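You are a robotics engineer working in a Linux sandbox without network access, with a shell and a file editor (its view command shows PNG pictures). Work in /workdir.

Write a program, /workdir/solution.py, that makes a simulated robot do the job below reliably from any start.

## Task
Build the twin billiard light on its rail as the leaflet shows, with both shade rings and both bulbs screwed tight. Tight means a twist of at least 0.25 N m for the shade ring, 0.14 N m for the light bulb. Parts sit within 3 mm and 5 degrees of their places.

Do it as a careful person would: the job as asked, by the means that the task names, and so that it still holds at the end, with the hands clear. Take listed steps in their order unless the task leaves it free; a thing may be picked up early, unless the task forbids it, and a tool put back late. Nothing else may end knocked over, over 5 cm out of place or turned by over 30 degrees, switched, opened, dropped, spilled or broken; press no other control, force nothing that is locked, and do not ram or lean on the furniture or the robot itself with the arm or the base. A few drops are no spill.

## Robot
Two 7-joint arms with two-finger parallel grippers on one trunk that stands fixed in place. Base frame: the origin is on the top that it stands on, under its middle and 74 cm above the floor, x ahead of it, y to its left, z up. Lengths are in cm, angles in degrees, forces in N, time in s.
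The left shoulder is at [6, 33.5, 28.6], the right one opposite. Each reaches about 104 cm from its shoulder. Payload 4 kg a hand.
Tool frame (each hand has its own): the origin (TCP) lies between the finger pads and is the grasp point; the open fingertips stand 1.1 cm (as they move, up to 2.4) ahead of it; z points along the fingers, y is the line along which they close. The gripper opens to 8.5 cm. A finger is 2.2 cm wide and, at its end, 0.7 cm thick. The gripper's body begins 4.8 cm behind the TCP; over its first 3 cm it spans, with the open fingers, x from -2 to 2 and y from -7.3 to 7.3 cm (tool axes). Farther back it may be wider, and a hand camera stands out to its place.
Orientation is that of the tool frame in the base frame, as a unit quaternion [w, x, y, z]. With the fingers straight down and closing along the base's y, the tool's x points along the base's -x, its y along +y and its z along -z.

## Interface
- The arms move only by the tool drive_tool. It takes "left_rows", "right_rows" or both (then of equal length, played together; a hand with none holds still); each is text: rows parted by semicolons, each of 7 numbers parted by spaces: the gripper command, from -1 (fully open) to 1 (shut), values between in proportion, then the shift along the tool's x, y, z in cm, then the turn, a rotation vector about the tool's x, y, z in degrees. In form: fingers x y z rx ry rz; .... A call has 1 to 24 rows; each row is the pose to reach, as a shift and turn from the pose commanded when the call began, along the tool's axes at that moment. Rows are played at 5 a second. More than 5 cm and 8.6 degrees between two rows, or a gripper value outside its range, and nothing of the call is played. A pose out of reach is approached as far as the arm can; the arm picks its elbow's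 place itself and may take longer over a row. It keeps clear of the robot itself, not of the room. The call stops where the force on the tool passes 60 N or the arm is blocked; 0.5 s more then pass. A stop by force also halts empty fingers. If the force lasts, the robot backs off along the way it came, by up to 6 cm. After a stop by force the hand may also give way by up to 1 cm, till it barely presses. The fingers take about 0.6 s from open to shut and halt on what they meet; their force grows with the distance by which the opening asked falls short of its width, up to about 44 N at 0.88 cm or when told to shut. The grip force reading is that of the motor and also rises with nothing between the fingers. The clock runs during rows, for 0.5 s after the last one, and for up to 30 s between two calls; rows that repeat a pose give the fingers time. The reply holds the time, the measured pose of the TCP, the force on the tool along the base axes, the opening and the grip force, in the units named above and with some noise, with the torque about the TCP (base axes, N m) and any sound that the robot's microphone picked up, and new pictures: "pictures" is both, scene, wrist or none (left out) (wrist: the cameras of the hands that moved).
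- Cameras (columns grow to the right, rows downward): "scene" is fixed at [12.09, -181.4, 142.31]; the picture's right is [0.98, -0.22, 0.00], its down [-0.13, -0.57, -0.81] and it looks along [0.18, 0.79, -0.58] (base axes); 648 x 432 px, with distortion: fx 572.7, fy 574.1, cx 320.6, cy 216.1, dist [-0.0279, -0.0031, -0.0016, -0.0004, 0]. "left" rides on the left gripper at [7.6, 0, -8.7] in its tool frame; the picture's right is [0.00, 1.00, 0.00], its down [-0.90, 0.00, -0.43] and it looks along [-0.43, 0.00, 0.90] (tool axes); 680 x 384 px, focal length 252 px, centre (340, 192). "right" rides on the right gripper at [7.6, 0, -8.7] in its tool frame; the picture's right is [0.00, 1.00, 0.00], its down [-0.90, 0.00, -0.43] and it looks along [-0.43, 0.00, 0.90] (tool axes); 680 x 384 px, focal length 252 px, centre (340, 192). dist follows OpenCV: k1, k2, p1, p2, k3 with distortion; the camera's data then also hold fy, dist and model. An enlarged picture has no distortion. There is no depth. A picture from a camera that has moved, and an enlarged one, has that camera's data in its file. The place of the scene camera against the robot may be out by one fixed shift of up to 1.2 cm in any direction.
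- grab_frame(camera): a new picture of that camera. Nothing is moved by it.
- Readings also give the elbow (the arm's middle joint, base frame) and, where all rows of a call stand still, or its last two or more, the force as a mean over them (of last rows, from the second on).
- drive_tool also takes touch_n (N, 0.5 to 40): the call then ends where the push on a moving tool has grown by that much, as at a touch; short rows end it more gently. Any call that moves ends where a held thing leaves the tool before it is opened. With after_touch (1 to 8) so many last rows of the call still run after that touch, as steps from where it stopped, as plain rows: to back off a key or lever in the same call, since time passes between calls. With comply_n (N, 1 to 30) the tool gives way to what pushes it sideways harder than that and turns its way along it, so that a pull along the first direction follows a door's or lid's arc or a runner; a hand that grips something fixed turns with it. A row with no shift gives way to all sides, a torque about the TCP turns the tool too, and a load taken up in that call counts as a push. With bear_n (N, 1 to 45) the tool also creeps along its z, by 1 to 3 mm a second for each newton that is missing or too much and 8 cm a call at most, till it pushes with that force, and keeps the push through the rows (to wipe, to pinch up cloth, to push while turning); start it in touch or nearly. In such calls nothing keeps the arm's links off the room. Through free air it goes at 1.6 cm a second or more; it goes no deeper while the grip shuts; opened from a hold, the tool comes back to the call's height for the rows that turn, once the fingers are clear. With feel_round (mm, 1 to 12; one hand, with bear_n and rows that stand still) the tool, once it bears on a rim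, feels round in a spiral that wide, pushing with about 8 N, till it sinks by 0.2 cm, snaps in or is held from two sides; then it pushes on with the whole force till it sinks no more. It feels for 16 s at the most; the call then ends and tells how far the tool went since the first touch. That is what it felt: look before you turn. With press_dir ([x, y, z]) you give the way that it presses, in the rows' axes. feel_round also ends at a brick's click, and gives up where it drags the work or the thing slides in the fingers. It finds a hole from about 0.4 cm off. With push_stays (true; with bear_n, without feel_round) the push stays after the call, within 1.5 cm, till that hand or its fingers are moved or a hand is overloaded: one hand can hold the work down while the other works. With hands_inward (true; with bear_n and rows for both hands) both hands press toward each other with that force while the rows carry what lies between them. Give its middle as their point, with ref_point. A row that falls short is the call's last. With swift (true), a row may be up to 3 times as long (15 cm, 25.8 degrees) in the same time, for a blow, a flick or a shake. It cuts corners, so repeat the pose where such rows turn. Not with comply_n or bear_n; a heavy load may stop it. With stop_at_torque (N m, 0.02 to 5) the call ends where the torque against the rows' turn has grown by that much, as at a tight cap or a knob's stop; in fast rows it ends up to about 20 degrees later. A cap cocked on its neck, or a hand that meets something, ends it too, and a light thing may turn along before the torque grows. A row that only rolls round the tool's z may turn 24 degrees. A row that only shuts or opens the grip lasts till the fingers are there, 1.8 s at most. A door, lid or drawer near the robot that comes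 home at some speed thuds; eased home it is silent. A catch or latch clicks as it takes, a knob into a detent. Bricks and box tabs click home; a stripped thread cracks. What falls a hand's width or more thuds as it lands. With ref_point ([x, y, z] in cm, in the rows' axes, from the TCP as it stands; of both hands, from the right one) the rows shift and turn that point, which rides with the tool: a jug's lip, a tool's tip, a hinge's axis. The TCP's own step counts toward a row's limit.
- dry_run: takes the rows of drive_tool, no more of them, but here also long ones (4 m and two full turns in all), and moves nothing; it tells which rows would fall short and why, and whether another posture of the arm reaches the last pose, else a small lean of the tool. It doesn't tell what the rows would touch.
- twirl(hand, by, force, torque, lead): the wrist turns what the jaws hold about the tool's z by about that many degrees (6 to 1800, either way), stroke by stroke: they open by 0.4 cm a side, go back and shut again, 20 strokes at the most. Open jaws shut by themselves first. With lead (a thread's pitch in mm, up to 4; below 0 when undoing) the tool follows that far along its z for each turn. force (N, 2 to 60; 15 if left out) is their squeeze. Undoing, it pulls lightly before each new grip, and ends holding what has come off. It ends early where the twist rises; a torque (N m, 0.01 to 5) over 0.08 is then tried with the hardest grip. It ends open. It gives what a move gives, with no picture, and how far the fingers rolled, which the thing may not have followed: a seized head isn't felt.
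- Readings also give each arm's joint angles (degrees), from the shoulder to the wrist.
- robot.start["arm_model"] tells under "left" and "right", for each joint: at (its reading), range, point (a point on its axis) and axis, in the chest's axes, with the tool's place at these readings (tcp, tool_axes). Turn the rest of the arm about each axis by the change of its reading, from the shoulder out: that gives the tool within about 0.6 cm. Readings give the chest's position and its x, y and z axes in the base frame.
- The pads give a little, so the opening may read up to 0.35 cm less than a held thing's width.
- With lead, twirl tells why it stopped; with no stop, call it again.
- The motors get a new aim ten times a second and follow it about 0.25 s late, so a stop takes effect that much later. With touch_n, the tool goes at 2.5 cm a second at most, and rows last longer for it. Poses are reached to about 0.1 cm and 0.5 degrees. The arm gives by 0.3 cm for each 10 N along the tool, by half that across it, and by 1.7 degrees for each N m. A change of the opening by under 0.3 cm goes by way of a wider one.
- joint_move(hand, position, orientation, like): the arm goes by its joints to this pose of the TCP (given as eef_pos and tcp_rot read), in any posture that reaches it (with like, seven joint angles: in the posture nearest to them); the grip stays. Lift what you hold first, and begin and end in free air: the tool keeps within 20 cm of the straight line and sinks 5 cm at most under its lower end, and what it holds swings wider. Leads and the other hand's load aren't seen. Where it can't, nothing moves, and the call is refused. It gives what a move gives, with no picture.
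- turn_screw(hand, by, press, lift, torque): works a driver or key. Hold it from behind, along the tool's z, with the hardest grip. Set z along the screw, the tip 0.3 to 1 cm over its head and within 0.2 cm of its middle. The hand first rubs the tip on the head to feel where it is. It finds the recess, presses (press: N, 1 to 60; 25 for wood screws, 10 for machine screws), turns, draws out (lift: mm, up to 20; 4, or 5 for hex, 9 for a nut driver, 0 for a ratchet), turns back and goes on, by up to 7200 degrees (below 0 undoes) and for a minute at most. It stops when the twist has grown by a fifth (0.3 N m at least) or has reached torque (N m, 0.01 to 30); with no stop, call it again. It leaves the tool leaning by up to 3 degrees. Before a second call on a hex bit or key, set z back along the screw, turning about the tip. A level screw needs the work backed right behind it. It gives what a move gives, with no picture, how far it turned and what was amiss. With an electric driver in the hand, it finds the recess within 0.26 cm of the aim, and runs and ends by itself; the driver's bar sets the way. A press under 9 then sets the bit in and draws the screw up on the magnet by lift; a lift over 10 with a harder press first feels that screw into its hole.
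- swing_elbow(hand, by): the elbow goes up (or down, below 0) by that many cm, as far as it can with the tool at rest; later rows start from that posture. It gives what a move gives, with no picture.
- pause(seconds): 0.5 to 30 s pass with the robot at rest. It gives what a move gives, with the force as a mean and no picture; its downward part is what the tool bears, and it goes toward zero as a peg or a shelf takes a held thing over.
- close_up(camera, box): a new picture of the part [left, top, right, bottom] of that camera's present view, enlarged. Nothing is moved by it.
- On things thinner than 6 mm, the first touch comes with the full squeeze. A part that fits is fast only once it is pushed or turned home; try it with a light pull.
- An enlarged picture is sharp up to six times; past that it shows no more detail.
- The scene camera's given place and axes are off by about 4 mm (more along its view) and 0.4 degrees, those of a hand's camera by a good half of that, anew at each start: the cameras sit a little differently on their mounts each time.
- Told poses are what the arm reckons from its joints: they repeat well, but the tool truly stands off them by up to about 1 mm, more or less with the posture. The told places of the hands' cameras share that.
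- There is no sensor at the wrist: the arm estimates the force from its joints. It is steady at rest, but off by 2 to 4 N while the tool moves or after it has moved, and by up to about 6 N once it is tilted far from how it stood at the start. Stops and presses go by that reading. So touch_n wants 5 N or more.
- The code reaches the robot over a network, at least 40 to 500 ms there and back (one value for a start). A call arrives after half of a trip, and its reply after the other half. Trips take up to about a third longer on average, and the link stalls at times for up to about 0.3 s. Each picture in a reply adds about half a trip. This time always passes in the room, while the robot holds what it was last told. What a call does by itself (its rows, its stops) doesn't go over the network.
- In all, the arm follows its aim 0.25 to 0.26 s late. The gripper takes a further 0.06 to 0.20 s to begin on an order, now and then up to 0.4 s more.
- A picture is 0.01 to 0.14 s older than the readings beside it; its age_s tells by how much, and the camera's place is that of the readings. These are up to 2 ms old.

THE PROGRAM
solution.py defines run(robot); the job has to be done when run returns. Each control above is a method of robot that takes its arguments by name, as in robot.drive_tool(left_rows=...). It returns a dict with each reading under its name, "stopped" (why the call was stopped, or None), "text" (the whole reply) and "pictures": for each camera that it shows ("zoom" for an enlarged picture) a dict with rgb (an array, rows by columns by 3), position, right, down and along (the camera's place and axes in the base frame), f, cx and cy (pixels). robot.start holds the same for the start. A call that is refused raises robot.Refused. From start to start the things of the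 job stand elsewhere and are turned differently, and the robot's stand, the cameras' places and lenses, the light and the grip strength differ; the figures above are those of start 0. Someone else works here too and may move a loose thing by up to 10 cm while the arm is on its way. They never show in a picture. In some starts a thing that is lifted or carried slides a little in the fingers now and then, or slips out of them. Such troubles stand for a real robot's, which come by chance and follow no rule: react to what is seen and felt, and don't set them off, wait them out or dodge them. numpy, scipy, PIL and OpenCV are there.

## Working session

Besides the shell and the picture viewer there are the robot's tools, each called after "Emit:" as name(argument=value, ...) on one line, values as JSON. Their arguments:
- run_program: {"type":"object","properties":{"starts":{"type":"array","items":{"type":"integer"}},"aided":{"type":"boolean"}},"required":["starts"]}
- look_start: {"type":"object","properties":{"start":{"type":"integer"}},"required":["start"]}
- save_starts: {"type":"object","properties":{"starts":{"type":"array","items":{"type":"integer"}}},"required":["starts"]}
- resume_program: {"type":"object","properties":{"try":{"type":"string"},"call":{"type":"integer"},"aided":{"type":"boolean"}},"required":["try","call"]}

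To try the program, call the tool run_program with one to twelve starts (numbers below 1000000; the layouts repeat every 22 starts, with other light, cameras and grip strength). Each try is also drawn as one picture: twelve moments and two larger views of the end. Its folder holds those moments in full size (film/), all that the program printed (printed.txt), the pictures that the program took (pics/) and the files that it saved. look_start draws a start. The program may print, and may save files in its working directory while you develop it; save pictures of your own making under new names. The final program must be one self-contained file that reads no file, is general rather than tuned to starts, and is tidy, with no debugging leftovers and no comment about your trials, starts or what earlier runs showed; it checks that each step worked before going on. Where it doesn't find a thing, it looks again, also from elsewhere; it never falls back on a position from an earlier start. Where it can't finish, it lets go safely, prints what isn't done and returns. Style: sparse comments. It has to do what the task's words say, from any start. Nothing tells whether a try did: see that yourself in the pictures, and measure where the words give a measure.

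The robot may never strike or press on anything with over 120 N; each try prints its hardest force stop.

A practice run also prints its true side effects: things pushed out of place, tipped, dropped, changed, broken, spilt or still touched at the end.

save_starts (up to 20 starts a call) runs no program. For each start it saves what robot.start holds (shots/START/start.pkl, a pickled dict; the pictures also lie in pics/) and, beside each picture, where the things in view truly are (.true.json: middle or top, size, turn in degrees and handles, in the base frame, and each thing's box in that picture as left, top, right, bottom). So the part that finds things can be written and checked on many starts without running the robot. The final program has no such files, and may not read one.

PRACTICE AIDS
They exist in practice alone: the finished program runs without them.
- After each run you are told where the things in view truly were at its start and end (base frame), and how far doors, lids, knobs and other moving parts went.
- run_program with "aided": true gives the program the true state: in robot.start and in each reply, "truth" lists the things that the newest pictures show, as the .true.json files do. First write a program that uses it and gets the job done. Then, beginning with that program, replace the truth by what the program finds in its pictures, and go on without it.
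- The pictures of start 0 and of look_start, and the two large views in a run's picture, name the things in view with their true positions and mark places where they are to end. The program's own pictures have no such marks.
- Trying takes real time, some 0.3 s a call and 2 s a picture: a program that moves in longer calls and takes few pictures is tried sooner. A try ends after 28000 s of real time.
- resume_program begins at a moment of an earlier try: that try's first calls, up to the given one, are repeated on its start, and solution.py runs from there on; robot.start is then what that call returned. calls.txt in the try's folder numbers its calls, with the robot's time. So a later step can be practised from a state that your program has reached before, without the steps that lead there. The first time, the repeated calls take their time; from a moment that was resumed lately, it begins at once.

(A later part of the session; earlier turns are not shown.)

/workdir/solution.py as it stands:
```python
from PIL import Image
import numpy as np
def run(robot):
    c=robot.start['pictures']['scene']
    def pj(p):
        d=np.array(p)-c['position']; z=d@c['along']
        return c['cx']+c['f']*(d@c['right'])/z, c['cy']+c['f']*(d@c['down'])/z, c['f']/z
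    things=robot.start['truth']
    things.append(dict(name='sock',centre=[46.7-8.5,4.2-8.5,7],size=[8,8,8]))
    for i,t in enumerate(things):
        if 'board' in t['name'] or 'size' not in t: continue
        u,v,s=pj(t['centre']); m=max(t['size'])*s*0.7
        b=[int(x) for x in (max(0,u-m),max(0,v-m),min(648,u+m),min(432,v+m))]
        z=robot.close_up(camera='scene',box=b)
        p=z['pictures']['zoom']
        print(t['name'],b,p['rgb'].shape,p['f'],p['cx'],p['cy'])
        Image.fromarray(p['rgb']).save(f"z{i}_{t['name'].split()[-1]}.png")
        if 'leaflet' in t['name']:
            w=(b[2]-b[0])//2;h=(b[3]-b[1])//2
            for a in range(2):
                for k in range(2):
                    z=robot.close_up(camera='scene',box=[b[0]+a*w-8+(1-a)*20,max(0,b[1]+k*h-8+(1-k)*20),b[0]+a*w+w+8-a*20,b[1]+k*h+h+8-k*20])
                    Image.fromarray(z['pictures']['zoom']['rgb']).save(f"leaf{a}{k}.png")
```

Emit:
run_program(starts=[3,10], aided=true)

```text
start 3: the program ran to its end; ended at 5 s after 19 calls; force stops 0; side effects: none; picture: runs/004_start3/film.png
truly, at the start (base frame, cm): ribbed lamp collar middle [49.1, -17.3, 3.6], turned 135.0 degrees; shade gasket middle [42.8, -23.7, 4.4], turned 135.0 degrees; lamp shade middle [21.6, -20.2, 4.7], turned 135.0 degrees; brass washer middle [36.4, -30.1, 4.3], turned 135.0 degrees; ribbed lamp collar middle [68.2, 1.8, 3.6], turned 135.0 degrees; shade gasket middle [74.6, 8.1, 4.4], turned 135.0 degrees; lamp shade middle [71.1, 29.3, 4.7], turned 135.0 degrees; brass washer middle [81.0, 14.5, 4.3], turned 135.0 degrees; shade ring middle [30.1, -36.4, 2.4], turned 135.0 degrees; light bulb middle [55.9, -10.6, 6.0], turned 135.0 degrees; shade ring middle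 [87.3, 20.9, 2.4], turned 135.0 degrees; light bulb middle [61.5, -5.0, 6.0], turned 135.0 degrees; light rail middle [46.7, 4.2, 6.2], turned 45.0 degrees; billiard light leaflet middle [34.3, 32.9, 13.3], turned 43.0 degrees; lamp work board middle [50.6, 0.4, 2.3], turned 45.0 degrees; teal t-shirt middle [43.8, 67.7, 3.5], its own corners (two of the hem, then the upper outer ends) [[46.4, 73.7, 0.1], [46.1, 66.8, 0.1], [35.6, 61.0, 0.1], [39.4, 68.8, 0.1]], the middle of its top edge [41.2, 68.1, 7.7], 17% lying open
truly, at the end (base frame, cm): ribbed lamp collar middle [49.1, -17.3, 3.6], turned 135.0 degrees; shade gasket middle [42.8, -23.7, 4.4], turned 135.0 degrees; lamp shade middle [21.6, -20.2, 4.7], turned 135.0 degrees; brass washer middle [36.4, -30.1, 4.3], turned 135.0 degrees; ribbed lamp collar middle [68.2, 1.8, 3.6], turned 135.0 degrees; shade gasket middle [74.6, 8.1, 4.4], turned 135.0 degrees; lamp shade middle [71.1, 29.3, 4.7], turned 135.0 degrees; brass washer middle [81.0, 14.5, 4.3], turned 135.0 degrees; shade ring middle [30.1, -36.4, 2.4], turned 135.0 degrees; light bulb middle [55.9, -10.6, 6.0], turned 135.0 degrees; shade ring middle [87.3, 20.9, 2.4], turned 135.0 degrees; light bulb middle [61.5, -5.0, 6.0], turned 135.0 degrees; light rail middle [46.7, 4.2, 6.2], turned 45.0 degrees; billiard light leaflet middle [34.3, 32.9, 13.3], turned 43.0 degrees; lamp work board middle [50.6, 0.4, 2.3], turned 45.0 degrees; teal t-shirt middle [43.8, 67.7, 3.5], its own corners (two of the hem, then the upper outer ends) [[46.4, 73.7, 0.1], [46.1, 66.8, 0.1], [35.6, 61.0, 0.1], [39.4, 68.8, 0.1]], the middle of its top edge [41.2, 68.1, 7.7], 17% lying open
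ribbed lamp collar [234, 178, 264, 208] (436, 648, 3) 5962.7 1367.3 552.9
shade gasket [216, 156, 245, 185] (436, 648, 3) 6153.4 1679.0 901.6
lamp shade [209, 66, 303, 160] (436, 648, 3) 1895.1 623.8 695.1
brass washer [199, 136, 227, 164] (436, 648, 3) 6225.8 1962.5 1221.5
ribbed lamp collar [294, 249, 326, 282] (436, 648, 3) 5413.8 463.9 -434.1
shade gasket [316, 275, 350, 309] (436, 648, 3) 5239.6 165.2 -752.8
lamp shade [364, 227, 482, 345] (436, 648, 3) 1501.2 -54.1 -40.0
brass washer [341, 304, 376, 339] (436, 648, 3) 5064.0 -146.3 -1086.6
shade ring [186, 123, 211, 148] (436, 648, 3) 6225.8 2185.1 1442.8
light bulb [247, 192, 289, 234] (436, 648, 3) 4259.1 871.3 250.1
shade ring [367, 338, 401, 371] (436, 648, 3) 5332.0 -506.3 -1590.3
light bulb [265, 213, 308, 256] (436, 648, 3) 4158.7 670.2 31.6
light rail [213, 73, 443, 303] (436, 648, 3) 775.1 309.7 271.1
billiard light leaflet [330, 32, 554, 255] (436, 648, 3) 792.5 85.5 359.9
sock [281, 137, 321, 178] (436, 648, 3) 4364.5 532.6 840.9

start 10: the program ran to its end; ended at 7 s after 14 calls; force stops 0; side effects: none; picture: runs/004_start10/film.png
truly, at the start (base frame, cm): ribbed lamp collar middle [49.1, -17.3, 3.6], turned 135.0 degrees; shade gasket middle [42.8, -23.7, 4.4], turned 135.0 degrees; lamp shade middle [21.6, -20.2, 4.7], turned 135.0 degrees; brass washer middle [36.4, -30.1, 4.3], turned 135.0 degrees; ribbed lamp collar middle [68.2, 1.8, 3.6], turned 135.0 degrees; shade gasket middle [74.6, 8.1, 4.4], turned 135.0 degrees; lamp shade middle [71.1, 29.3, 4.7], turned 135.0 degrees; brass washer middle [81.0, 14.5, 4.3], turned 135.0 degrees; shade ring middle [30.1, -36.4, 2.4], turned 135.0 degrees; light bulb middle [55.9, -10.6, 6.0], turned 135.0 degrees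; shade ring middle [87.3, 20.9, 2.4], turned 135.0 degrees; light bulb middle [61.5, -5.0, 6.0], turned 135.0 degrees; teal t-shirt middle [43.8, 67.7, 3.5], its own corners (two of the hem, then the upper outer ends) [[46.4, 73.7, 0.1], [46.1, 66.8, 0.1], [35.6, 61.0, 0.1], [39.4, 68.8, 0.1]], the middle of its top edge [41.2, 68.1, 7.7], 17% lying open; light rail middle [46.7, 4.2, 6.2], turned 45.0 degrees; lamp work board middle [50.6, 0.4, 2.3], turned 45.0 degrees
truly, at the end (base frame, cm): ribbed lamp collar middle [49.1, -17.3, 3.6], turned 135.0 degrees; shade gasket middle [42.8, -23.7, 4.4], turned 135.0 degrees; lamp shade middle [21.6, -20.2, 4.7], turned 135.0 degrees; brass washer middle [36.4, -30.1, 4.3], turned 135.0 degrees; ribbed lamp collar middle [68.2, 1.8, 3.6], turned 135.0 degrees; shade gasket middle [74.6, 8.1, 4.4], turned 135.0 degrees; lamp shade middle [71.1, 29.3, 4.7], turned 135.0 degrees; brass washer middle [81.0, 14.5, 4.3], turned 135.0 degrees; shade ring middle [30.1, -36.4, 2.4], turned 135.0 degrees; light bulb middle [55.9, -10.6, 6.0], turned 135.0 degrees; shade ring middle [87.3, 20.9, 2.4], turned 135.0 degrees; light bulb middle [61.5, -5.0, 6.0], turned 135.0 degrees; teal t-shirt middle [43.8, 67.7, 3.5], its own corners (two of the hem, then the upper outer ends) [[46.4, 73.7, 0.1], [46.1, 66.8, 0.1], [35.6, 61.0, 0.1], [39.4, 68.8, 0.1]], the middle of its top edge [41.2, 68.1, 7.7], 17% lying open; light rail middle [46.7, 4.2, 6.2], turned 45.0 degrees; lamp work board middle [50.6, 0.4, 2.3], turned 45.0 degrees
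ribbed lamp collar [314, 271, 367, 323] (436, 648, 3) 4690.8 156.8 -459.2
shade gasket [266, 281, 322, 337] (436, 648, 3) 4351.8 531.1 -503.9
lamp shade [68, 199, 252, 383] (436, 648, 3) 1317.2 704.6 40.0
brass washer [209, 298, 270, 359] (436, 648, 3) 3981.8 902.4 -582.4
ribbed lamp collar [429, 235, 474, 279] (436, 648, 3) 5546.1 -976.8 -187.9
shade gasket [461, 222, 503, 264] (436, 648, 3) 5796.7 -1353.0 -61.9
lamp shade [389, 148, 512, 272] (436, 648, 3) 1967.0 -134.2 239.0
brass washer [489, 214, 529, 254] (436, 648, 3) 6083.5 -1732.0 21.5
shade ring [149, 334, 209, 394] (436, 648, 3) 4019.8 1345.6 -847.7
light bulb [351, 234, 418, 301] (436, 648, 3) 3642.6 -92.7 -116.5
shade ring [514, 216, 549, 251] (436, 648, 3) 6942.3 -2304.5 -0.1
light bulb [386, 225, 449, 289] (436, 648, 3) 3807.1 -336.7 -60.3
light rail [174, 74, 498, 398] (436, 648, 3) 751.0 302.9 190.7
sock [252, 214, 316, 277] (436, 648, 3) 3882.2 578.2 14.3
```

```bash
cd /workdir && ls -R runs/004_start3 | head -80; cat > mont.py <<'E'
import sys
from PIL import Image
def mont(files,out,cols=3,scale=1.0):
    ims=[Image.open(f).convert('RGB') if isinstance(f,str) else Image.fromarray(f) for f in files]
    w=int(max(i.width for i in ims)*scale);h=int(max(i.height for i in ims)*scale)
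    rows=(len(ims)+cols-1)//cols
    W=Image.new('RGB',(w*cols,h*rows))
    for k,i in enumerate(ims):
        if scale!=1: i=i.resize((int(i.width*scale),int(i.height*scale)),Image.LANCZOS)
        W.paste(i,(w*(k%cols),h*(k//cols)))
    W.save(out)
if __name__=='__main__':
    mont(sys.argv[4:],sys.argv[1],int(sys.argv[2]),float(sys.argv[3]))
E
d=$(dirname $(find runs/004_start3 -name leaf00.png)); python3 mont.py pics/m.png 2 1.4 $d/leaf00.png $d/leaf10.png $d/leaf01.png $d/leaf11.png;  d=$(dirname $(find runs/004_start10 -name 'z0_*.png')); python3 mont.py pics/m2.png 3 1 $d/z0_* $d/z1_* $d/z2_* $d/z3_* $d/z8_* $d/z9_* $d/z*sock* $d/z6_* $d/z*rail*
```

```text
runs/004_start3:
calls.txt
film
film.png
leaf00.png
leaf01.png
leaf10.png
leaf11.png
pics
printed.txt
solution.py
z0_collar.png
z10_ring.png
z11_bulb.png
z12_rail.png
z13_leaflet.png
z16_sock.png
z1_gasket.png
z2_shade.png
z3_washer.png
z4_collar.png
z5_gasket.png
z6_shade.png
z7_washer.png
z8_ring.png
z9_bulb.png

runs/004_start3/film:
00_0s.png
01_0s.png
02_0s.png
03_5s.png
04_5s.png
05_5s.png
06_5s.png
07_5s.png
08_5s.png
09_5s.png
10_5s.png
11_5s.png

runs/004_start3/pics:
000_left.json
000_left.png
000_right.json
000_right.png
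000_scene.json
000_scene.png
001_zoom.json
001_zoom.png
002_zoom.json
002_zoom.png
003_zoom.json
003_zoom.png
004_zoom.json
004_zoom.png
005_zoom.json
005_zoom.png
006_zoom.json
006_zoom.png
007_zoom.json
007_zoom.png
008_zoom.json
008_zoom.png
009_zoom.json
009_zoom.png
010_zoom.json
010_zoom.png
011_zoom.json
011_zoom.png
012_zoom.json
012_zoom.png
013_zoom.json
013_zoom.png
014_zoom.json
014_zoom.png
015_zoom.json
015_zoom.png
016_zoom.json
016_zoom.png
```

View /workdir/pics/m.png

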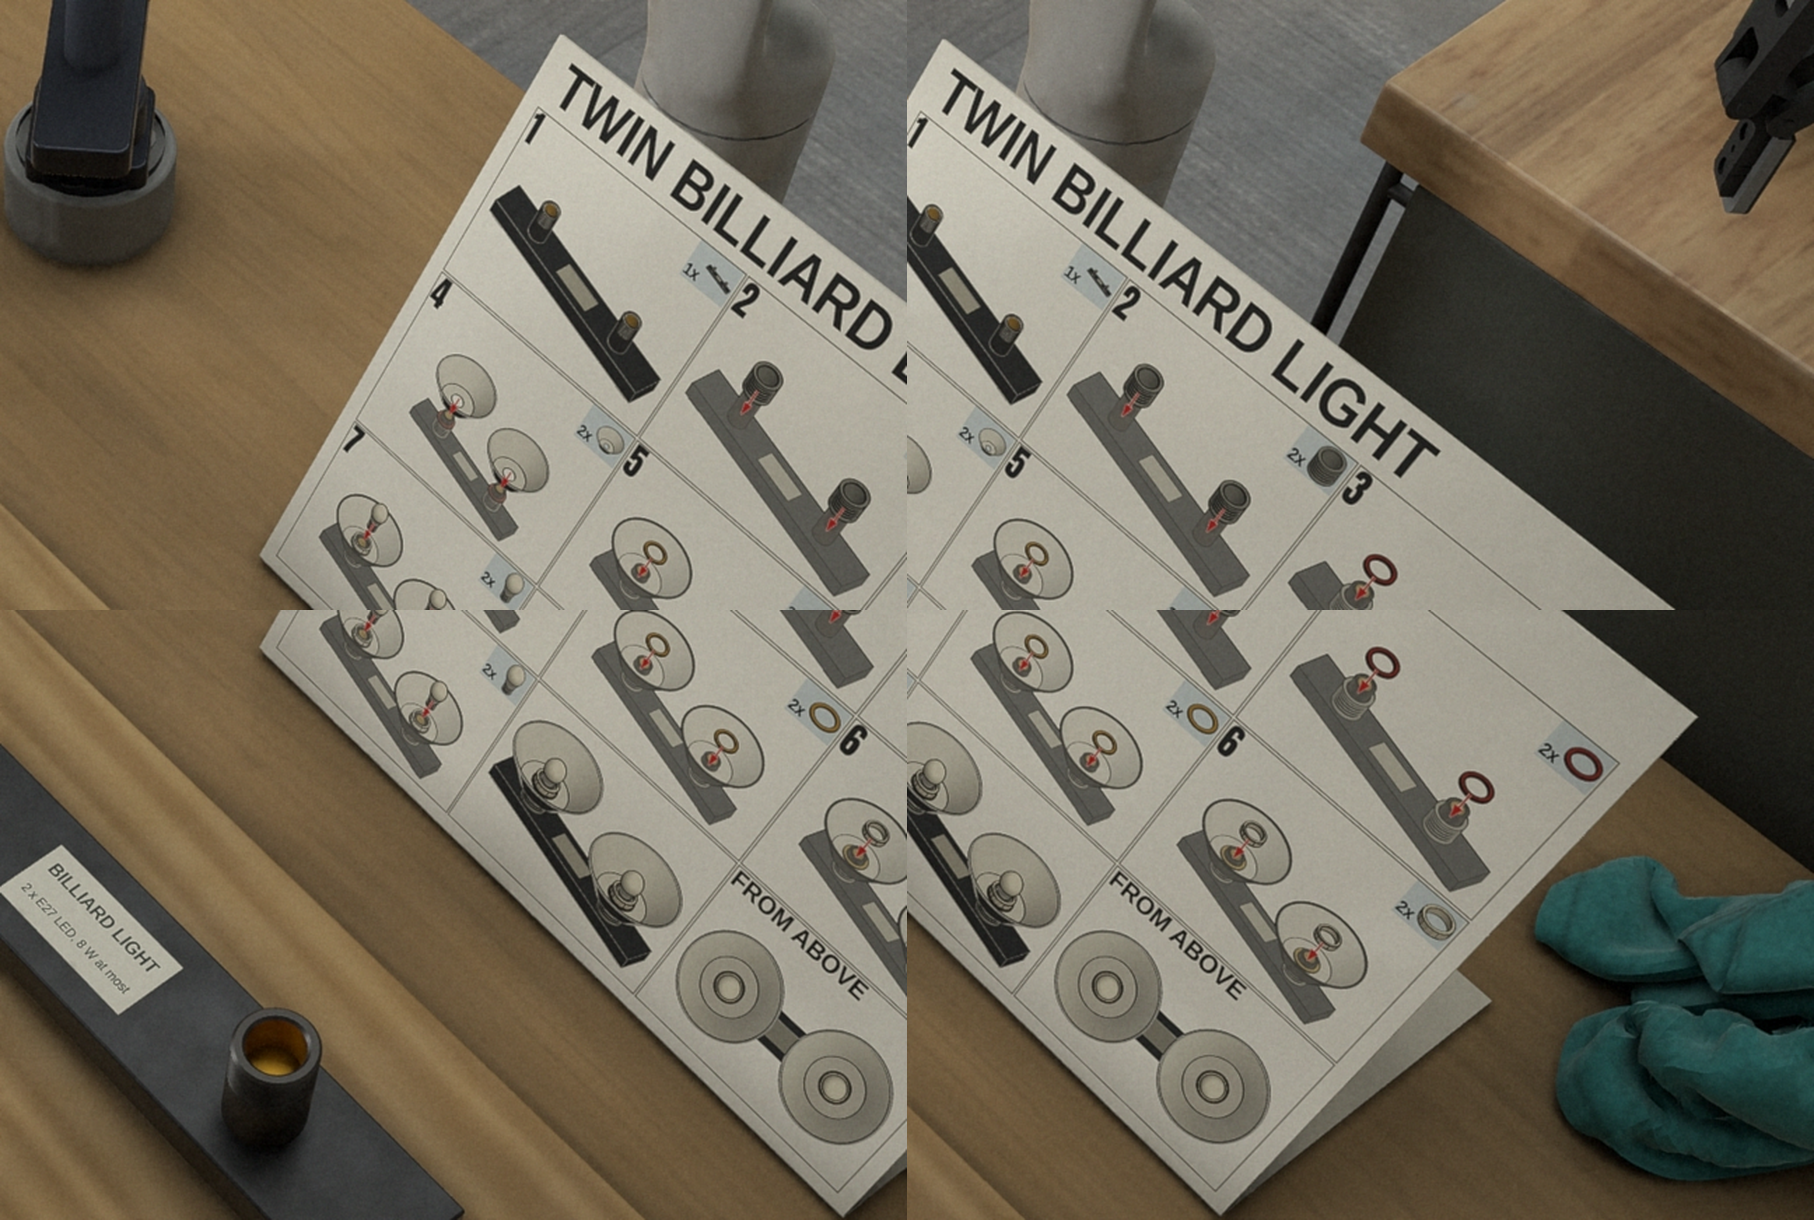

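View /workdir/pics/m2.png

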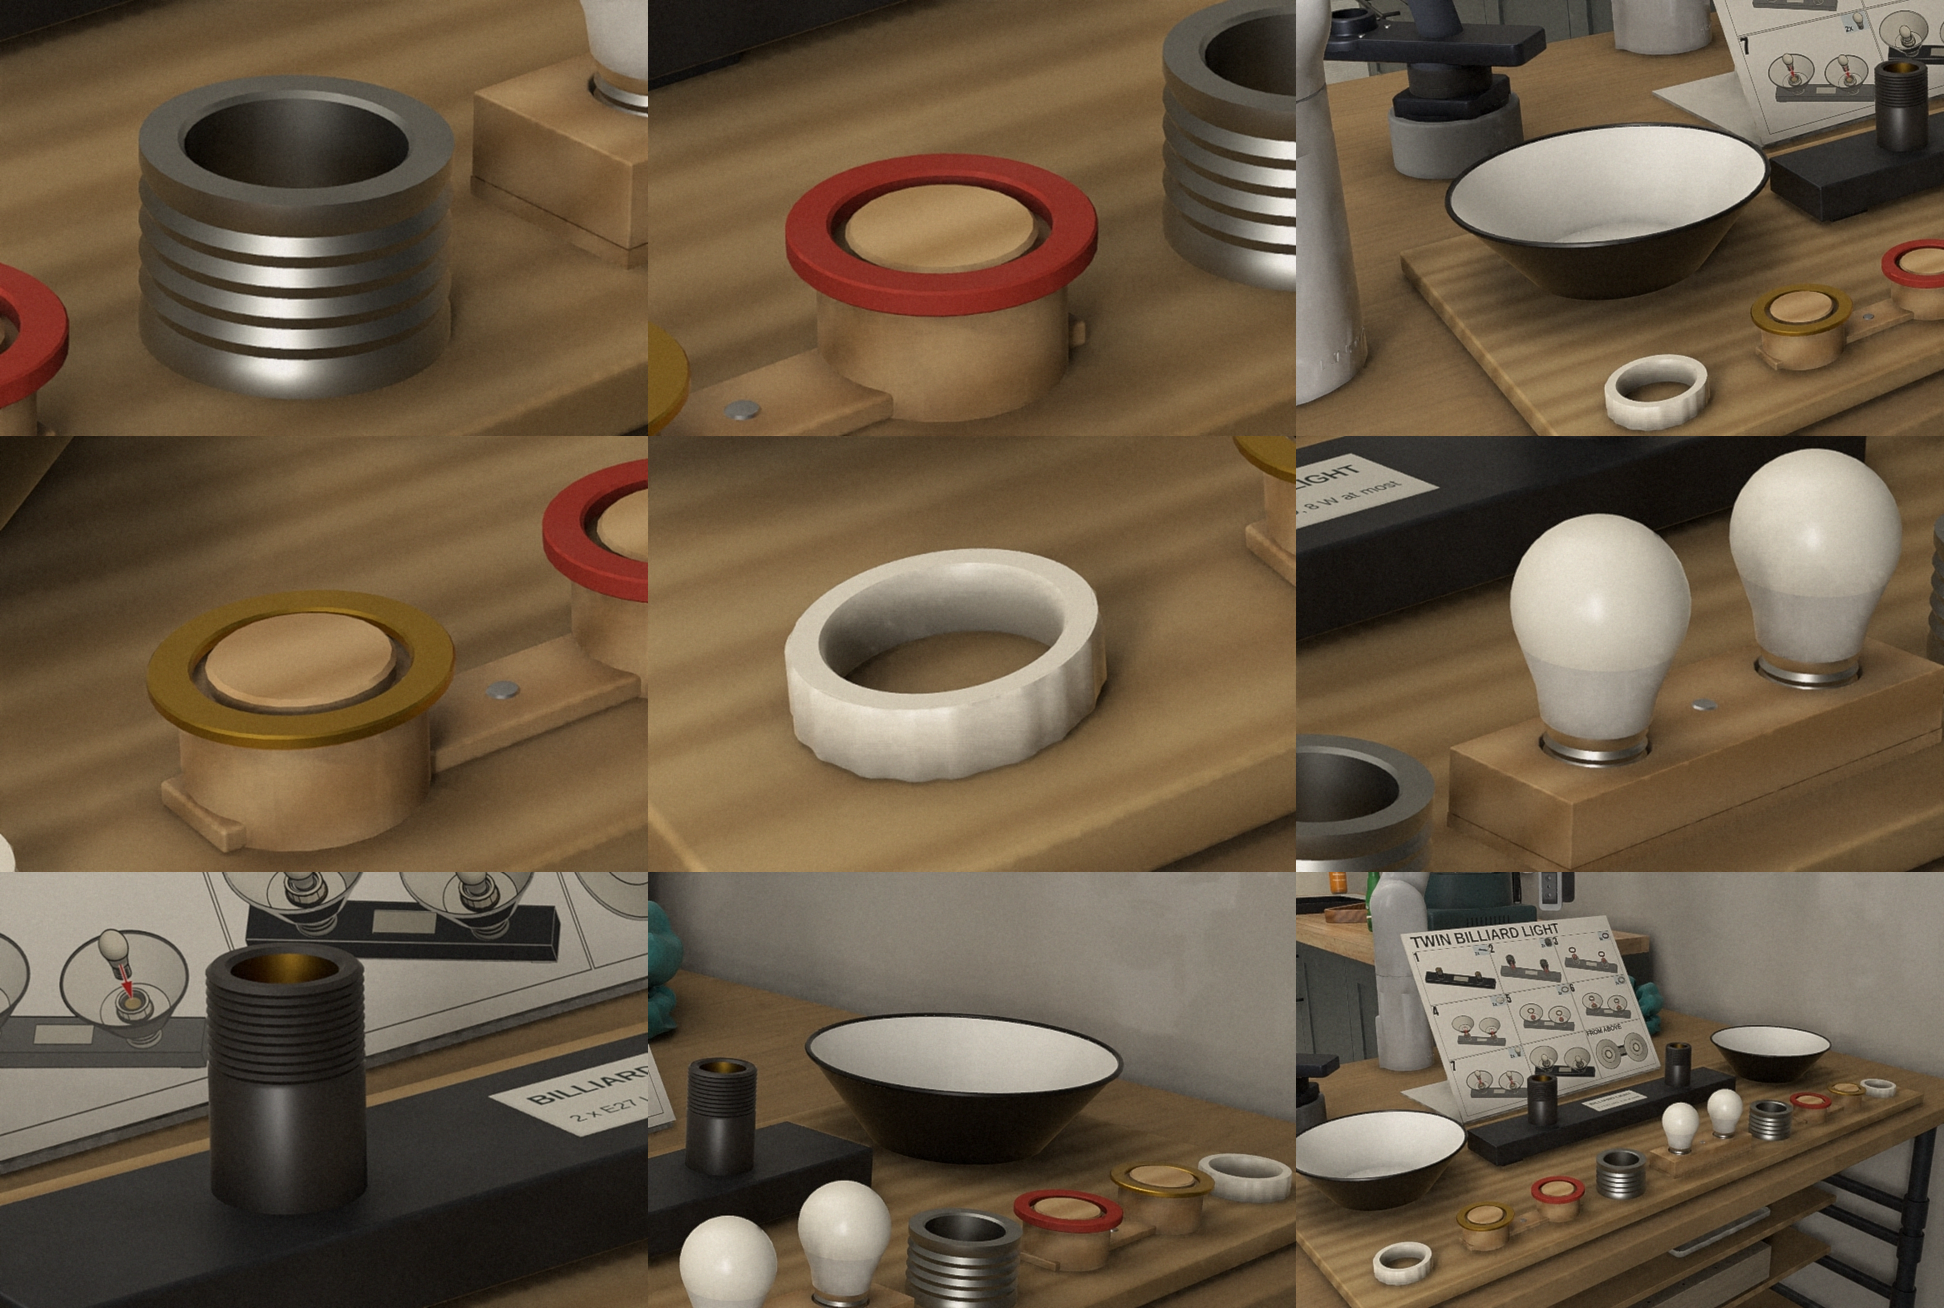

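```bash
mkdir -p /workdir/dev && cd /workdir && cat > dev/motion.py <<'E'
import numpy as np
import cv2
from scipy.optimize import least_squares
from scipy.spatial.transform import Rotation

UP = np.array([0.0, 0.0, 1.0])


def unit(v):
    v = np.asarray(v, float)
    return v / max(np.linalg.norm(v), 1e-12)


def turn(axis, degrees):
    return Rotation.from_rotvec(unit(axis) * np.radians(degrees)).as_matrix()


def rotvec(R):
    return Rotation.from_matrix(R).as_rotvec(degrees=True)


def from_rotvec(v):
    return Rotation.from_rotvec(v, degrees=True).as_matrix()


def heading(degrees):
    return np.array([np.cos(np.radians(degrees)), np.sin(np.radians(degrees)), 0.0])


def bearing(v):
    return float(np.degrees(np.arctan2(v[1], v[0])))


def tool_axes(yaw, lean=0.0):
    """Fingers down, camera on the side `yaw`; `lean` swings the fingertips to that side."""
    x = heading(yaw)
    R = np.column_stack([x, np.cross(-UP, x), -UP])
    return R @ turn([0, 1, 0], lean)


class Kinematics:
    def __init__(self, start, side):
        model = start["arm_model"][side]
        origin, axes = np.array(start["chest position"]), np.array(start["chest axes"])
        self.at = np.array(model["at"])
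        self.low, self.high = np.array(model["range"]).T
        self.points = origin + np.array(model["point"]) @ axes
        self.axes = np.array(model["axis"]) @ axes
        self.tcp = origin + np.array(model["tcp"]) @ axes
        self.tool = (np.array(model["tool_axes"]) @ axes).T
        self.shoulder = self.points[1]

    def forward(self, q):
        R, t, points, axes = np.eye(3), np.zeros(3), [], []
        turns = from_rotvec(self.axes * (q - self.at)[:, None])
        for point, axis, step in zip(self.points, self.axes, turns):
            points.append(R @ point + t)
            axes.append(R @ axis)
            t = t + R @ (point - step @ point)
            R = R @ step
        return R @ self.tcp + t, R @ self.tool, np.array(points), np.array(axes)

    def solve(self, p, R):
        """Joint angles with the elbow on top, or None out of reach."""
        wrist = p - 31 * R[:, 2] - self.shoulder
        q = np.array([bearing(wrist) * np.sign(self.axes[0, 2]), 30, 0, 80, 0, 70, 0.0])
        free = [0, 1, 3, 4, 5, 6]
        for _ in range(60):
            tcp, tool, points, axes = self.forward(q)
            miss = np.r_[p - tcp, 30 * np.radians(rotvec(R @ tool.T))]
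            if np.linalg.norm(miss) < 0.02:
                q = (q + 180) % 360 - 180
                return q if np.all((q > self.low + 1) & (q < self.high - 1)) else None
            J = np.hstack([np.cross(axes, tcp - points), 30 * axes]).T[:, free]
            step = np.degrees(np.linalg.solve(J.T @ J + 0.5 * np.eye(6), J.T @ miss))
            q[free] += step * min(1.0, 25 / np.abs(step).max())
            q[3] = max(q[3], 3.0)
        return None
E
cat > dev/t1.py <<'E'
import pickle,sys
sys.path.insert(0,'dev')
from motion import *
d=pickle.load(open('shots/0/start.pkl','rb'))
d2=pickle.load(open('shots/4/start.pkl','rb'))
np.set_printoptions(precision=1,suppress=True)
for s in ['left','right']:
    k=Kinematics(d,s)
    print(k.forward(np.array(d2[s+'_joint angles']))[:2],d2[s+'_eef_pos'])
k=Kinematics(d,'left')
for n,p in dict(ring=(87.3,20.9,3.9),wash=(81,14.5,5.8),gask=(74.6,8.1,5.8),coll=(68.2,1.8,5.5),bulb=(61.5,-5,8.5)).items():
    p=np.array(p);yaw=bearing(p-k.shoulder)
    for lean in range(0,50,5):
        R=tool_axes(yaw,lean)
        pp=p-1.5*UP-1.5*R[:,2]
        q=k.solve(pp,R)
        if q is not None: print(n,lean,q,k.forward(q)[2][[3,5]].ravel())
E
python3 dev/t1.py
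```

```text
(array([42.9, 16.8, 34.4]), array([[-1., -0.,  0.],
       [-0.,  1., -0.],
       [-0., -0., -1.]])) [42.83, 16.76, 34.34]
(array([ 49.9, -33.5,  24.4]), array([[-1., -0.,  0.],
       [-0.,  1., -0.],
       [-0., -0., -1.]])) [49.9, -33.55, 24.43]
ring 20 [ 8.3 74.2  0.  29.  -0.2 56.9  0.6] [46.1 27.7 40.  76.3 22.6 32.9]
ring 25 [ 8.3 69.2  0.  42.8 -0.3 43.1  0.8] [45.  27.9 43.5 73.8 23.  31.8]
ring 30 [ 8.3 66.   0.  52.8 -0.6 31.1  1. ] [44.1 28.  45.7 71.3 23.4 30.5]
ring 35 [ 8.2 64.   0.  60.9 -1.  20.   1.4] [43.5 28.1 47.  68.9 23.8 29. ]
ring 40 [ 8.2 63.   0.  67.6 -2.5  9.4  2.9] [43.2 28.2 47.7 66.7 24.1 27.3]
ring 45 [  8.2  62.7   0.   73.2  24.9  -1.  -24.5] [43.1 28.2 47.9 64.6 24.4 25.3]
wash 10 [13.7 73.9  0.  23.4 -0.1 72.7  0.6] [45.4 23.9 40.3 75.5 15.9 36.3]
wash 15 [13.7 67.3  0.  39.8 -0.2 58.   0.6] [43.8 24.3 44.9 72.9 16.6 35.6]
wash 20 [13.7 63.   0.  51.2 -0.3 45.8  0.7] [42.6 24.7 47.7 70.3 17.2 34.8]
wash 25 [13.7 60.   0.  60.4 -0.4 34.6  0.9] [41.5 24.9 49.6 67.7 17.9 33.7]
wash 30 [13.6 57.9  0.  68.2 -0.8 23.9  1.2] [40.8 25.1 50.9 65.3 18.5 32.4]
wash 35 [13.6 56.6  0.  75.  -1.6 13.4  2.1] [40.3 25.3 51.7 63.  19.1 30.9]
wash 40 [13.6 56.   0.  80.8 -7.3  3.2  7.8] [40.  25.3 52.1 60.8 19.6 29.2]
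wash 45 [13.6 56.2  0.  85.8  4.2 -7.  -3.6] [40.1 25.3 52.  58.8 20.2 27.3]
gask 0 [19.9 81.2  0.   5.6  0.  93.2  0.5] [45.3 19.4 35.  74.6  8.1 36.7]
gask 5 [19.8 69.6  0.  32.6 -0.  72.8  0.5] [43.3 20.1 43.3 72.   9.1 36.6]
gask 10 [19.8 64.   0.  46.  -0.1 60.   0.6] [41.8 20.7 47.  69.3 10.1 36.3]
gask 15 [19.8 60.   0.  56.4 -0.2 48.6  0.7] [40.5 21.2 49.6 66.7 11.  35.6]
gask 20 [19.8 57.   0.  65.2 -0.3 37.8  0.8] [39.4 21.6 51.5 64.2 12.  34.8]
gask 25 [19.7 54.7  0.  72.8 -0.6 27.5  1.1] [38.5 21.9 52.9 61.8 12.9 33.7]
gask 30 [19.7 53.2  0.  79.6 -1.1 17.2  1.6] [37.9 22.2 53.8 59.4 13.8 32.4]
gask 35 [19.7 52.4  0.  85.6 -3.2  7.   3.7] [37.6 22.3 54.3 57.1 14.6 30.9]
gask 40 [19.7 52.3  0.  90.9  7.5 -3.2 -6.9] [37.5 22.3 54.3 55.  15.4 29.2]
gask 45 [ 19.6  52.8   0.   95.5   2.3 -13.3  -1.7] [37.8 22.3 54.  53.1 16.1 27.3]
coll 0 [26.5 68.4  0.  35.8  0.  75.9  0.5] [41.2 16.  44.1 68.2  1.8 36.4]
coll 5 [26.5 62.9  0.  48.4 -0.1 63.7  0.6] [39.8 16.8 47.7 65.7  3.1 36.3]
coll 10 [26.5 58.9  0.  58.4 -0.1 52.8  0.6] [38.5 17.4 50.3 63.2  4.4 36. ]
coll 15 [26.5 55.7  0.  67.  -0.2 42.3  0.7] [37.3 18.  52.3 60.7  5.6 35.3]
coll 20 [26.4 53.2  0.  74.7 -0.4 32.1  0.9] [36.4 18.5 53.8 58.3  6.9 34.5]
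coll 25 [26.4 51.4  0.  81.6 -0.7 22.   1.3] [35.7 18.9 54.8 56.   8.  33.4]
coll 30 [26.4 50.3  0.  87.8 -1.6 12.   2.2] [35.2 19.1 55.5 53.8  9.2 32.1]
coll 35 [ 26.4  49.8   0.   93.4 -11.3   1.9  11.9] [35.  19.2 55.7 51.6 10.3 30.6]
coll 40 [26.3 50.   0.  98.3  3.4 -8.3 -2.8] [35.1 19.2 55.6 49.6 11.3 28.9]
coll 45 [ 26.3  50.9   0.  102.7   1.7 -18.6  -1.1] [35.5 19.  55.1 47.8 12.3 27. ]
bulb 0 [34.3 61.9  0.  44.6  0.  73.5  0.5] [37.  12.5 48.4 61.5 -5.  39.4]
bulb 5 [34.3 57.3  0.  55.2 -0.1 62.5  0.6] [35.6 13.5 51.3 59.2 -3.4 39.3]
bulb 10 [34.2 53.5  0.  64.3 -0.1 52.2  0.6] [34.3 14.4 53.6 56.9 -1.8 39. ]
bulb 15 [34.2 50.5  0.  72.3 -0.2 42.2  0.7] [33.1 15.2 55.4 54.6 -0.2 38.3]
bulb 20 [34.2 48.1  0.  79.6 -0.4 32.3  0.9] [32.2 15.9 56.7 52.4  1.3 37.5]
bulb 25 [34.2 46.3  0.  86.3 -0.7 22.4  1.2] [31.5 16.4 57.7 50.2  2.8 36.4]
bulb 30 [34.1 45.1  0.  92.4 -1.5 12.5  2.1] [31.  16.7 58.3 48.2  4.3 35.1]
bulb 35 [34.1 44.6  0.  97.9 -8.7  2.5  9.2] [30.8 16.9 58.5 46.2  5.6 33.6]
bulb 40 [ 34.1  44.8   0.  103.    3.7  -7.7  -3. ] [30.9 16.9 58.4 44.4  6.9 31.9]
bulb 45 [ 34.   45.7   0.  107.4   1.8 -18.1  -1.1] [31.3 16.6 58.  42.7  8.1 30. ]
```

```bash
cd /workdir && cat > dev/arm0.py <<'E'


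class Arm:
    def __init__(self, robot, side):
        self.robot, self.side = robot, side
        self.kin = Kinematics(robot.start, side)
        self.take(robot.start)
        self.fingers = -1.0 if self.gap > 8.2 else 1.0

    def take(self, reply):
        s = self.side
        self.reply = reply
        if s + "_eef_pos" in reply:
            w, x, y, z = reply[s + "_tcp_rot"]
            self.p = np.array(reply[s + "_eef_pos"], float)
            self.R = Rotation.from_quat([x, y, z, w]).as_matrix()
            self.q = np.array(reply[s + "_joint angles"], float)
            self.force = np.array(reply[s + "_contact_force"], float)
            self.moment = np.array(reply[s + "_moment"], float)
            self.gap = float(reply[s + "_finger_gap"])
        return reply

    def play(self, rows, **options):
        text = ";".join(" ".join(f"{v:.3f}" for v in row) for row in rows)
        return self.take(self.robot.drive_tool(**{self.side + "_rows": text}, **options))

    def line(self, p, R=None, step=4.0, **options):
        R = self.R if R is None else R
        while True:
            shift, rot = self.R.T @ (p - self.p), rotvec(self.R.T @ R)
            n = max(1, int(np.ceil(max(np.linalg.norm(shift) / step, np.linalg.norm(rot) / 8))))
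            rows = [[self.fingers, *(shift * i / n), *(rot * i / n)] for i in range(1, min(n, 24) + 1)]
            reply = self.play(rows, **options)
            if n <= 24 or reply["stopped"]:
                return reply

    def show(self, tag, p=None, R=None):
        e = '' if p is None else f'err {(self.p-p).round(2)}'
        if R is not None: e += f' {rotvec(self.R@R.T).round(2)}'
        print(tag, self.side, 't', self.reply.get('clock'), self.p, e, 'q', self.q, 'F', self.force, 'M', self.moment, 'gap', self.gap, self.reply.get(self.side+'_finger_force'), self.reply['stopped'])
E
cat > dev/e1.py <<'E'

import pickle
def zoom(robot, a, cam, c, rad):
    d=np.array(c)-cam['position']; z=d@cam['along']
    u,v,s=cam['cx']+cam['f']*(d@cam['right'])/z, cam['cy']+cam['f']*(d@cam['down'])/z, cam['f']/z
    m=rad*s
    b=[int(x) for x in (max(0,u-m),max(0,v-m),min(680,u+m),min(384,v+m))]
    r=robot.close_up(camera=a.side,box=b)
    return r['pictures']['zoom']

def run(robot):
    L,Rr=Arm(robot,'left'),Arm(robot,'right')
    out=[]
    for a,home in ((L,(62,25,36)),(Rr,(40,-25,32))):
        a.line(np.array([*a.p[:2],38.]));a.show('up')
        p=np.array(home,float);R=tool_axes(bearing(p-a.kin.shoulder))
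        q=a.kin.solve(p,R)
        x,y,z,w=Rotation.from_matrix(R).as_quat()
        r=a.take(robot.joint_move(hand=a.side,position=list(p),orientation=[w,x,y,z],like=list(q)))
        if a is L: print(r['text'], r.keys())
        print(q.round(1));a.show('home',p,R)
        out.append((a.side+'home',a.p,a.R,robot.grab_frame(camera=a.side)['pictures'][a.side],None))
    a=Rr
    for n,c,h,rad in (('sock',(38.2,-4.3,10.7),5,4),('coll',(49.1,-17.3,5.5),7,4.5),('gask',(42.8,-23.7,4.6),6,4.5),('wash',(36.4,-30.1,4.4),6,4.5),('ring',(30.1,-36.4,3.1),6,4.5),('bulb',(55.9,-10.6,7.6),8,4.5)):
        c=np.array(c)
        for dy in ((0,100,-100) if n in('sock','coll') else (0,)):
            p=c+h*UP;R=tool_axes(bearing(p-a.kin.shoulder)+dy)
            a.line(np.array([*a.p[:2],18.]))
            if dy==-100: a.line(a.p,tool_axes(bearing(p-a.kin.shoulder)))
            a.line(np.array([*p[:2],18.]),R)
            r=a.line(p,R);a.show(n,p,R)
            r=a.line(p,R,pictures='wrist');a.show(n,p,R)
            cam=r['pictures'][a.side]
            out.append((n+str(dy),a.p,a.R,cam,zoom(robot,a,cam,c,rad)))
    print(r['text'])
    print({k:v for k,v in out[-1][4].items() if k!='rgb'},out[-1][4]['rgb'].shape)
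    a.line(np.array([40,-25,32.]),tool_axes(10))
    a=L
    for n,c,h,lean in (('coll',(68.2,1.8,5.5),8,10),('gask',(74.6,8.1,4.6),8,15),('wash',(81,14.5,4.4),8,22),('ring',(87.3,20.9,3.1),8,32),('shade',(71.1,29.3,4),16,5)):
        c=np.array(c)
        p=c+h*UP;R=tool_axes(bearing(p-a.kin.shoulder),lean)
        a.line(np.array([*p[:2],20.]),R)
        r=a.line(p,R);a.show(n,p,R)
        r=a.line(p,R,pictures='wrist');a.show(n,p,R)
        cam=r['pictures'][a.side]
        out.append(('L'+n,a.p,a.R,cam,None))
    pickle.dump(out,open('views.pkl','wb'))
E
cat dev/motion.py dev/arm0.py dev/e1.py > solution.py
```

```text
(no output)
```

Emit:
run_program(starts=[3], aided=true)

```text
start 3: the program ran to its end; ended at 100 s after 74 calls; force stops 0; side effects: none; picture: runs/005_start3/film.png
truly, at the start (base frame, cm): ribbed lamp collar middle [49.1, -17.3, 3.6], turned 135.0 degrees; shade gasket middle [42.8, -23.7, 4.4], turned 135.0 degrees; lamp shade middle [21.6, -20.2, 4.7], turned 135.0 degrees; brass washer middle [36.4, -30.1, 4.3], turned 135.0 degrees; ribbed lamp collar middle [68.2, 1.8, 3.6], turned 135.0 degrees; shade gasket middle [74.6, 8.1, 4.4], turned 135.0 degrees; lamp shade middle [71.1, 29.3, 4.7], turned 135.0 degrees; brass washer middle [81.0, 14.5, 4.3], turned 135.0 degrees; shade ring middle [30.1, -36.4, 2.4], turned 135.0 degrees; light bulb middle [55.9, -10.6, 6.0], turned 135.0 degrees; shade ring middle [87.3, 20.9, 2.4], turned 135.0 degrees; light bulb middle [61.5, -5.0, 6.0], turned 135.0 degrees; light rail middle [46.7, 4.2, 6.2], turned 45.0 degrees; billiard light leaflet middle [34.3, 32.9, 13.3], turned 43.0 degrees; lamp work board middle [50.6, 0.4, 2.3], turned 45.0 degrees;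 teal t-shirt middle [43.8, 67.7, 3.5], its own corners (two of the hem, then the upper outer ends) [[46.4, 73.7, 0.1], [46.1, 66.8, 0.1], [35.6, 61.0, 0.1], [39.4, 68.8, 0.1]], the middle of its top edge [41.2, 68.1, 7.7], 17% lying open
truly, at the end (base frame, cm): ribbed lamp collar middle [49.1, -17.3, 3.6], turned 135.0 degrees; shade gasket middle [42.8, -23.7, 4.4], turned 135.0 degrees; lamp shade middle [21.6, -20.2, 4.7], turned 135.0 degrees; brass washer middle [36.4, -30.1, 4.3], turned 135.0 degrees; ribbed lamp collar middle [68.2, 1.8, 3.6], turned 135.0 degrees; shade gasket middle [74.6, 8.1, 4.4], turned 135.0 degrees; lamp shade middle [71.1, 29.3, 4.7], turned 135.0 degrees; brass washer middle [81.0, 14.5, 4.3], turned 135.0 degrees; shade ring middle [30.1, -36.4, 2.4], turned 135.0 degrees; light bulb middle [55.9, -10.6, 6.0], turned 135.0 degrees; shade ring middle [87.3, 20.9, 2.4], turned 135.0 degrees; light bulb middle [61.5, -5.0, 6.0], turned 135.0 degrees; billiard light leaflet middle [34.3, 32.9, 13.3], turned 43.0 degrees; light rail middle [46.7, 4.2, 6.2], turned 45.0 degrees; lamp work board middle [50.6, 0.4, 2.3], turned 45.0 degrees
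eft_elbow: [31.3, 30.07, 62.11]
right_eef_pos: [55.82, -10.66, 15.46]
right_tcp_rot: [0.001, 0.976, 0.216, 0.001]
right_contact_force: [0.5, -0.5, 1.4]
right_moment: [-0.06, 0.09, 0.09]
right_finger_gap: 8.51
right_finger_force: 0.1
right_joint angles: [21.6, 39.6, -4.4, 78.3, 3.3, 62.1, -1.6]
right_elbow: [31.09, -23.69, 61.0]
right joints allow a turn about the tool's z of: [210.0, -210.0]
chest position: [-0.02, 0.0, 28.59]
chest axes: [[1.0, 0.0, 0.0], [0.0, 1.0, 0.0], [0.0, 0.0, 1.0]]
{'position': array([62.69, -7.41, 24.16]), 'right': array([ 0.4217, -0.9067,  0.001 ]), 'down': array([-0.8202, -0.3809,  0.4268]), 'along': array([-0.3867, -0.1808, -0.9043]), 'f': 772.8, 'cx': 341.5, 'cy': 205.8, 'age_s': 0.041} (384, 680, 3)
coll left t 86.7 [68.21  1.88 13.62] err [0.01 0.08 0.12] [-0.24  0.39  0.19] q [24.6 54.4 -4.2 52.4  3.5 63.4 -1.4] F [ 0.2 -1.5  1.2] M [0.21 0.07 0.21] gap 8.51 0.1 None
coll left t 87.5 [68.14  1.8  13.43] err [-0.06  0.   -0.07] [-0.2  -0.1  -0.29] q [24.8 54.2 -4.2 53.3  3.7 62.5 -1.2] F [ 0.7 -2.   0. ] M [0.32 0.11 0.2 ] gap 8.51 0.0 None
gask left t 89.7 [74.65  8.14 12.63] err [0.05 0.04 0.03] [ 0.17 -0.2   0.17] q [18.9 56.3 -2.6 51.3  2.8 57.3 -1.3] F [-0.4 -0.5  0.7] M [ 0.23 -0.08  0.06] gap 8.51 0.0 None
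gask left t 90.5 [74.57  8.12 12.59] err [-0.03  0.02 -0.01] [ 0.1  -0.19 -0.18] q [18.8 56.3 -2.8 51.4  2.9 57.3 -0.7] F [-0.1 -1.  -0.5] M [ 0.32 -0.09  0.09] gap 8.51 0.1 None
wash left t 92.8 [80.96 14.5  12.44] err [-0.04  0.    0.04] [-0.02 -0.07  0.35] q [13.1 58.1 -1.7 49.9  1.8 49.9 -0.8] F [-0.6 -1.5  1.2] M [0.43 0.07 0.08] gap 8.51 0.1 None
wash left t 93.6 [81.07 14.52 12.3 ] err [ 0.07  0.02 -0.1 ] [-0.03  0.04 -0.12] q [12.9 58.4 -1.9 49.5  1.8 50.1 -0.2] F [-1.  -1.   0.3] M [ 0.24 -0.1   0.09] gap 8.51 0.0 None
ring left t 96.0 [87.42 21.01 11.3 ] err [0.12 0.11 0.2 ] [-0.03 -0.72 -0.04] q [ 7.7 60.4 -1.1 52.2  1.  34.8  0.2] F [ 0.7 -1.9  1. ] M [0.3  0.19 0.11] gap 8.51 0.0 None
ring left t 96.8 [87.25 20.82 10.96] err [-0.05 -0.08 -0.14] [-0.09  0.34  0.03] q [ 7.8 60.9 -1.2 51.2  0.9 36.2  0.1] F [ 0.  -2.2  0.2] M [0.31 0.02 0.28] gap 8.51 0.0 None
shade left t 99.5 [71.15 29.34 20.02] err [0.05 0.04 0.02] [ 0.4   0.06 -0.21] q [ 3.2 48.8 -0.2 51.2  0.5 75.1  0.5] F [ 0.  -1.3 -1.6] M [0.21 0.02 0.05] gap 8.51 0.1 None
shade left t 100.3 [71.12 29.3  19.97] err [ 0.02  0.   -0.03] [-0.09 -0.04  0.34] q [ 2.9 48.7 -0.3 51.5  0.1 74.9  0.2] F [ 0.1 -1.3 -0.7] M [0.26 0.02 0.07] gap 8.51 0.0 None
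```

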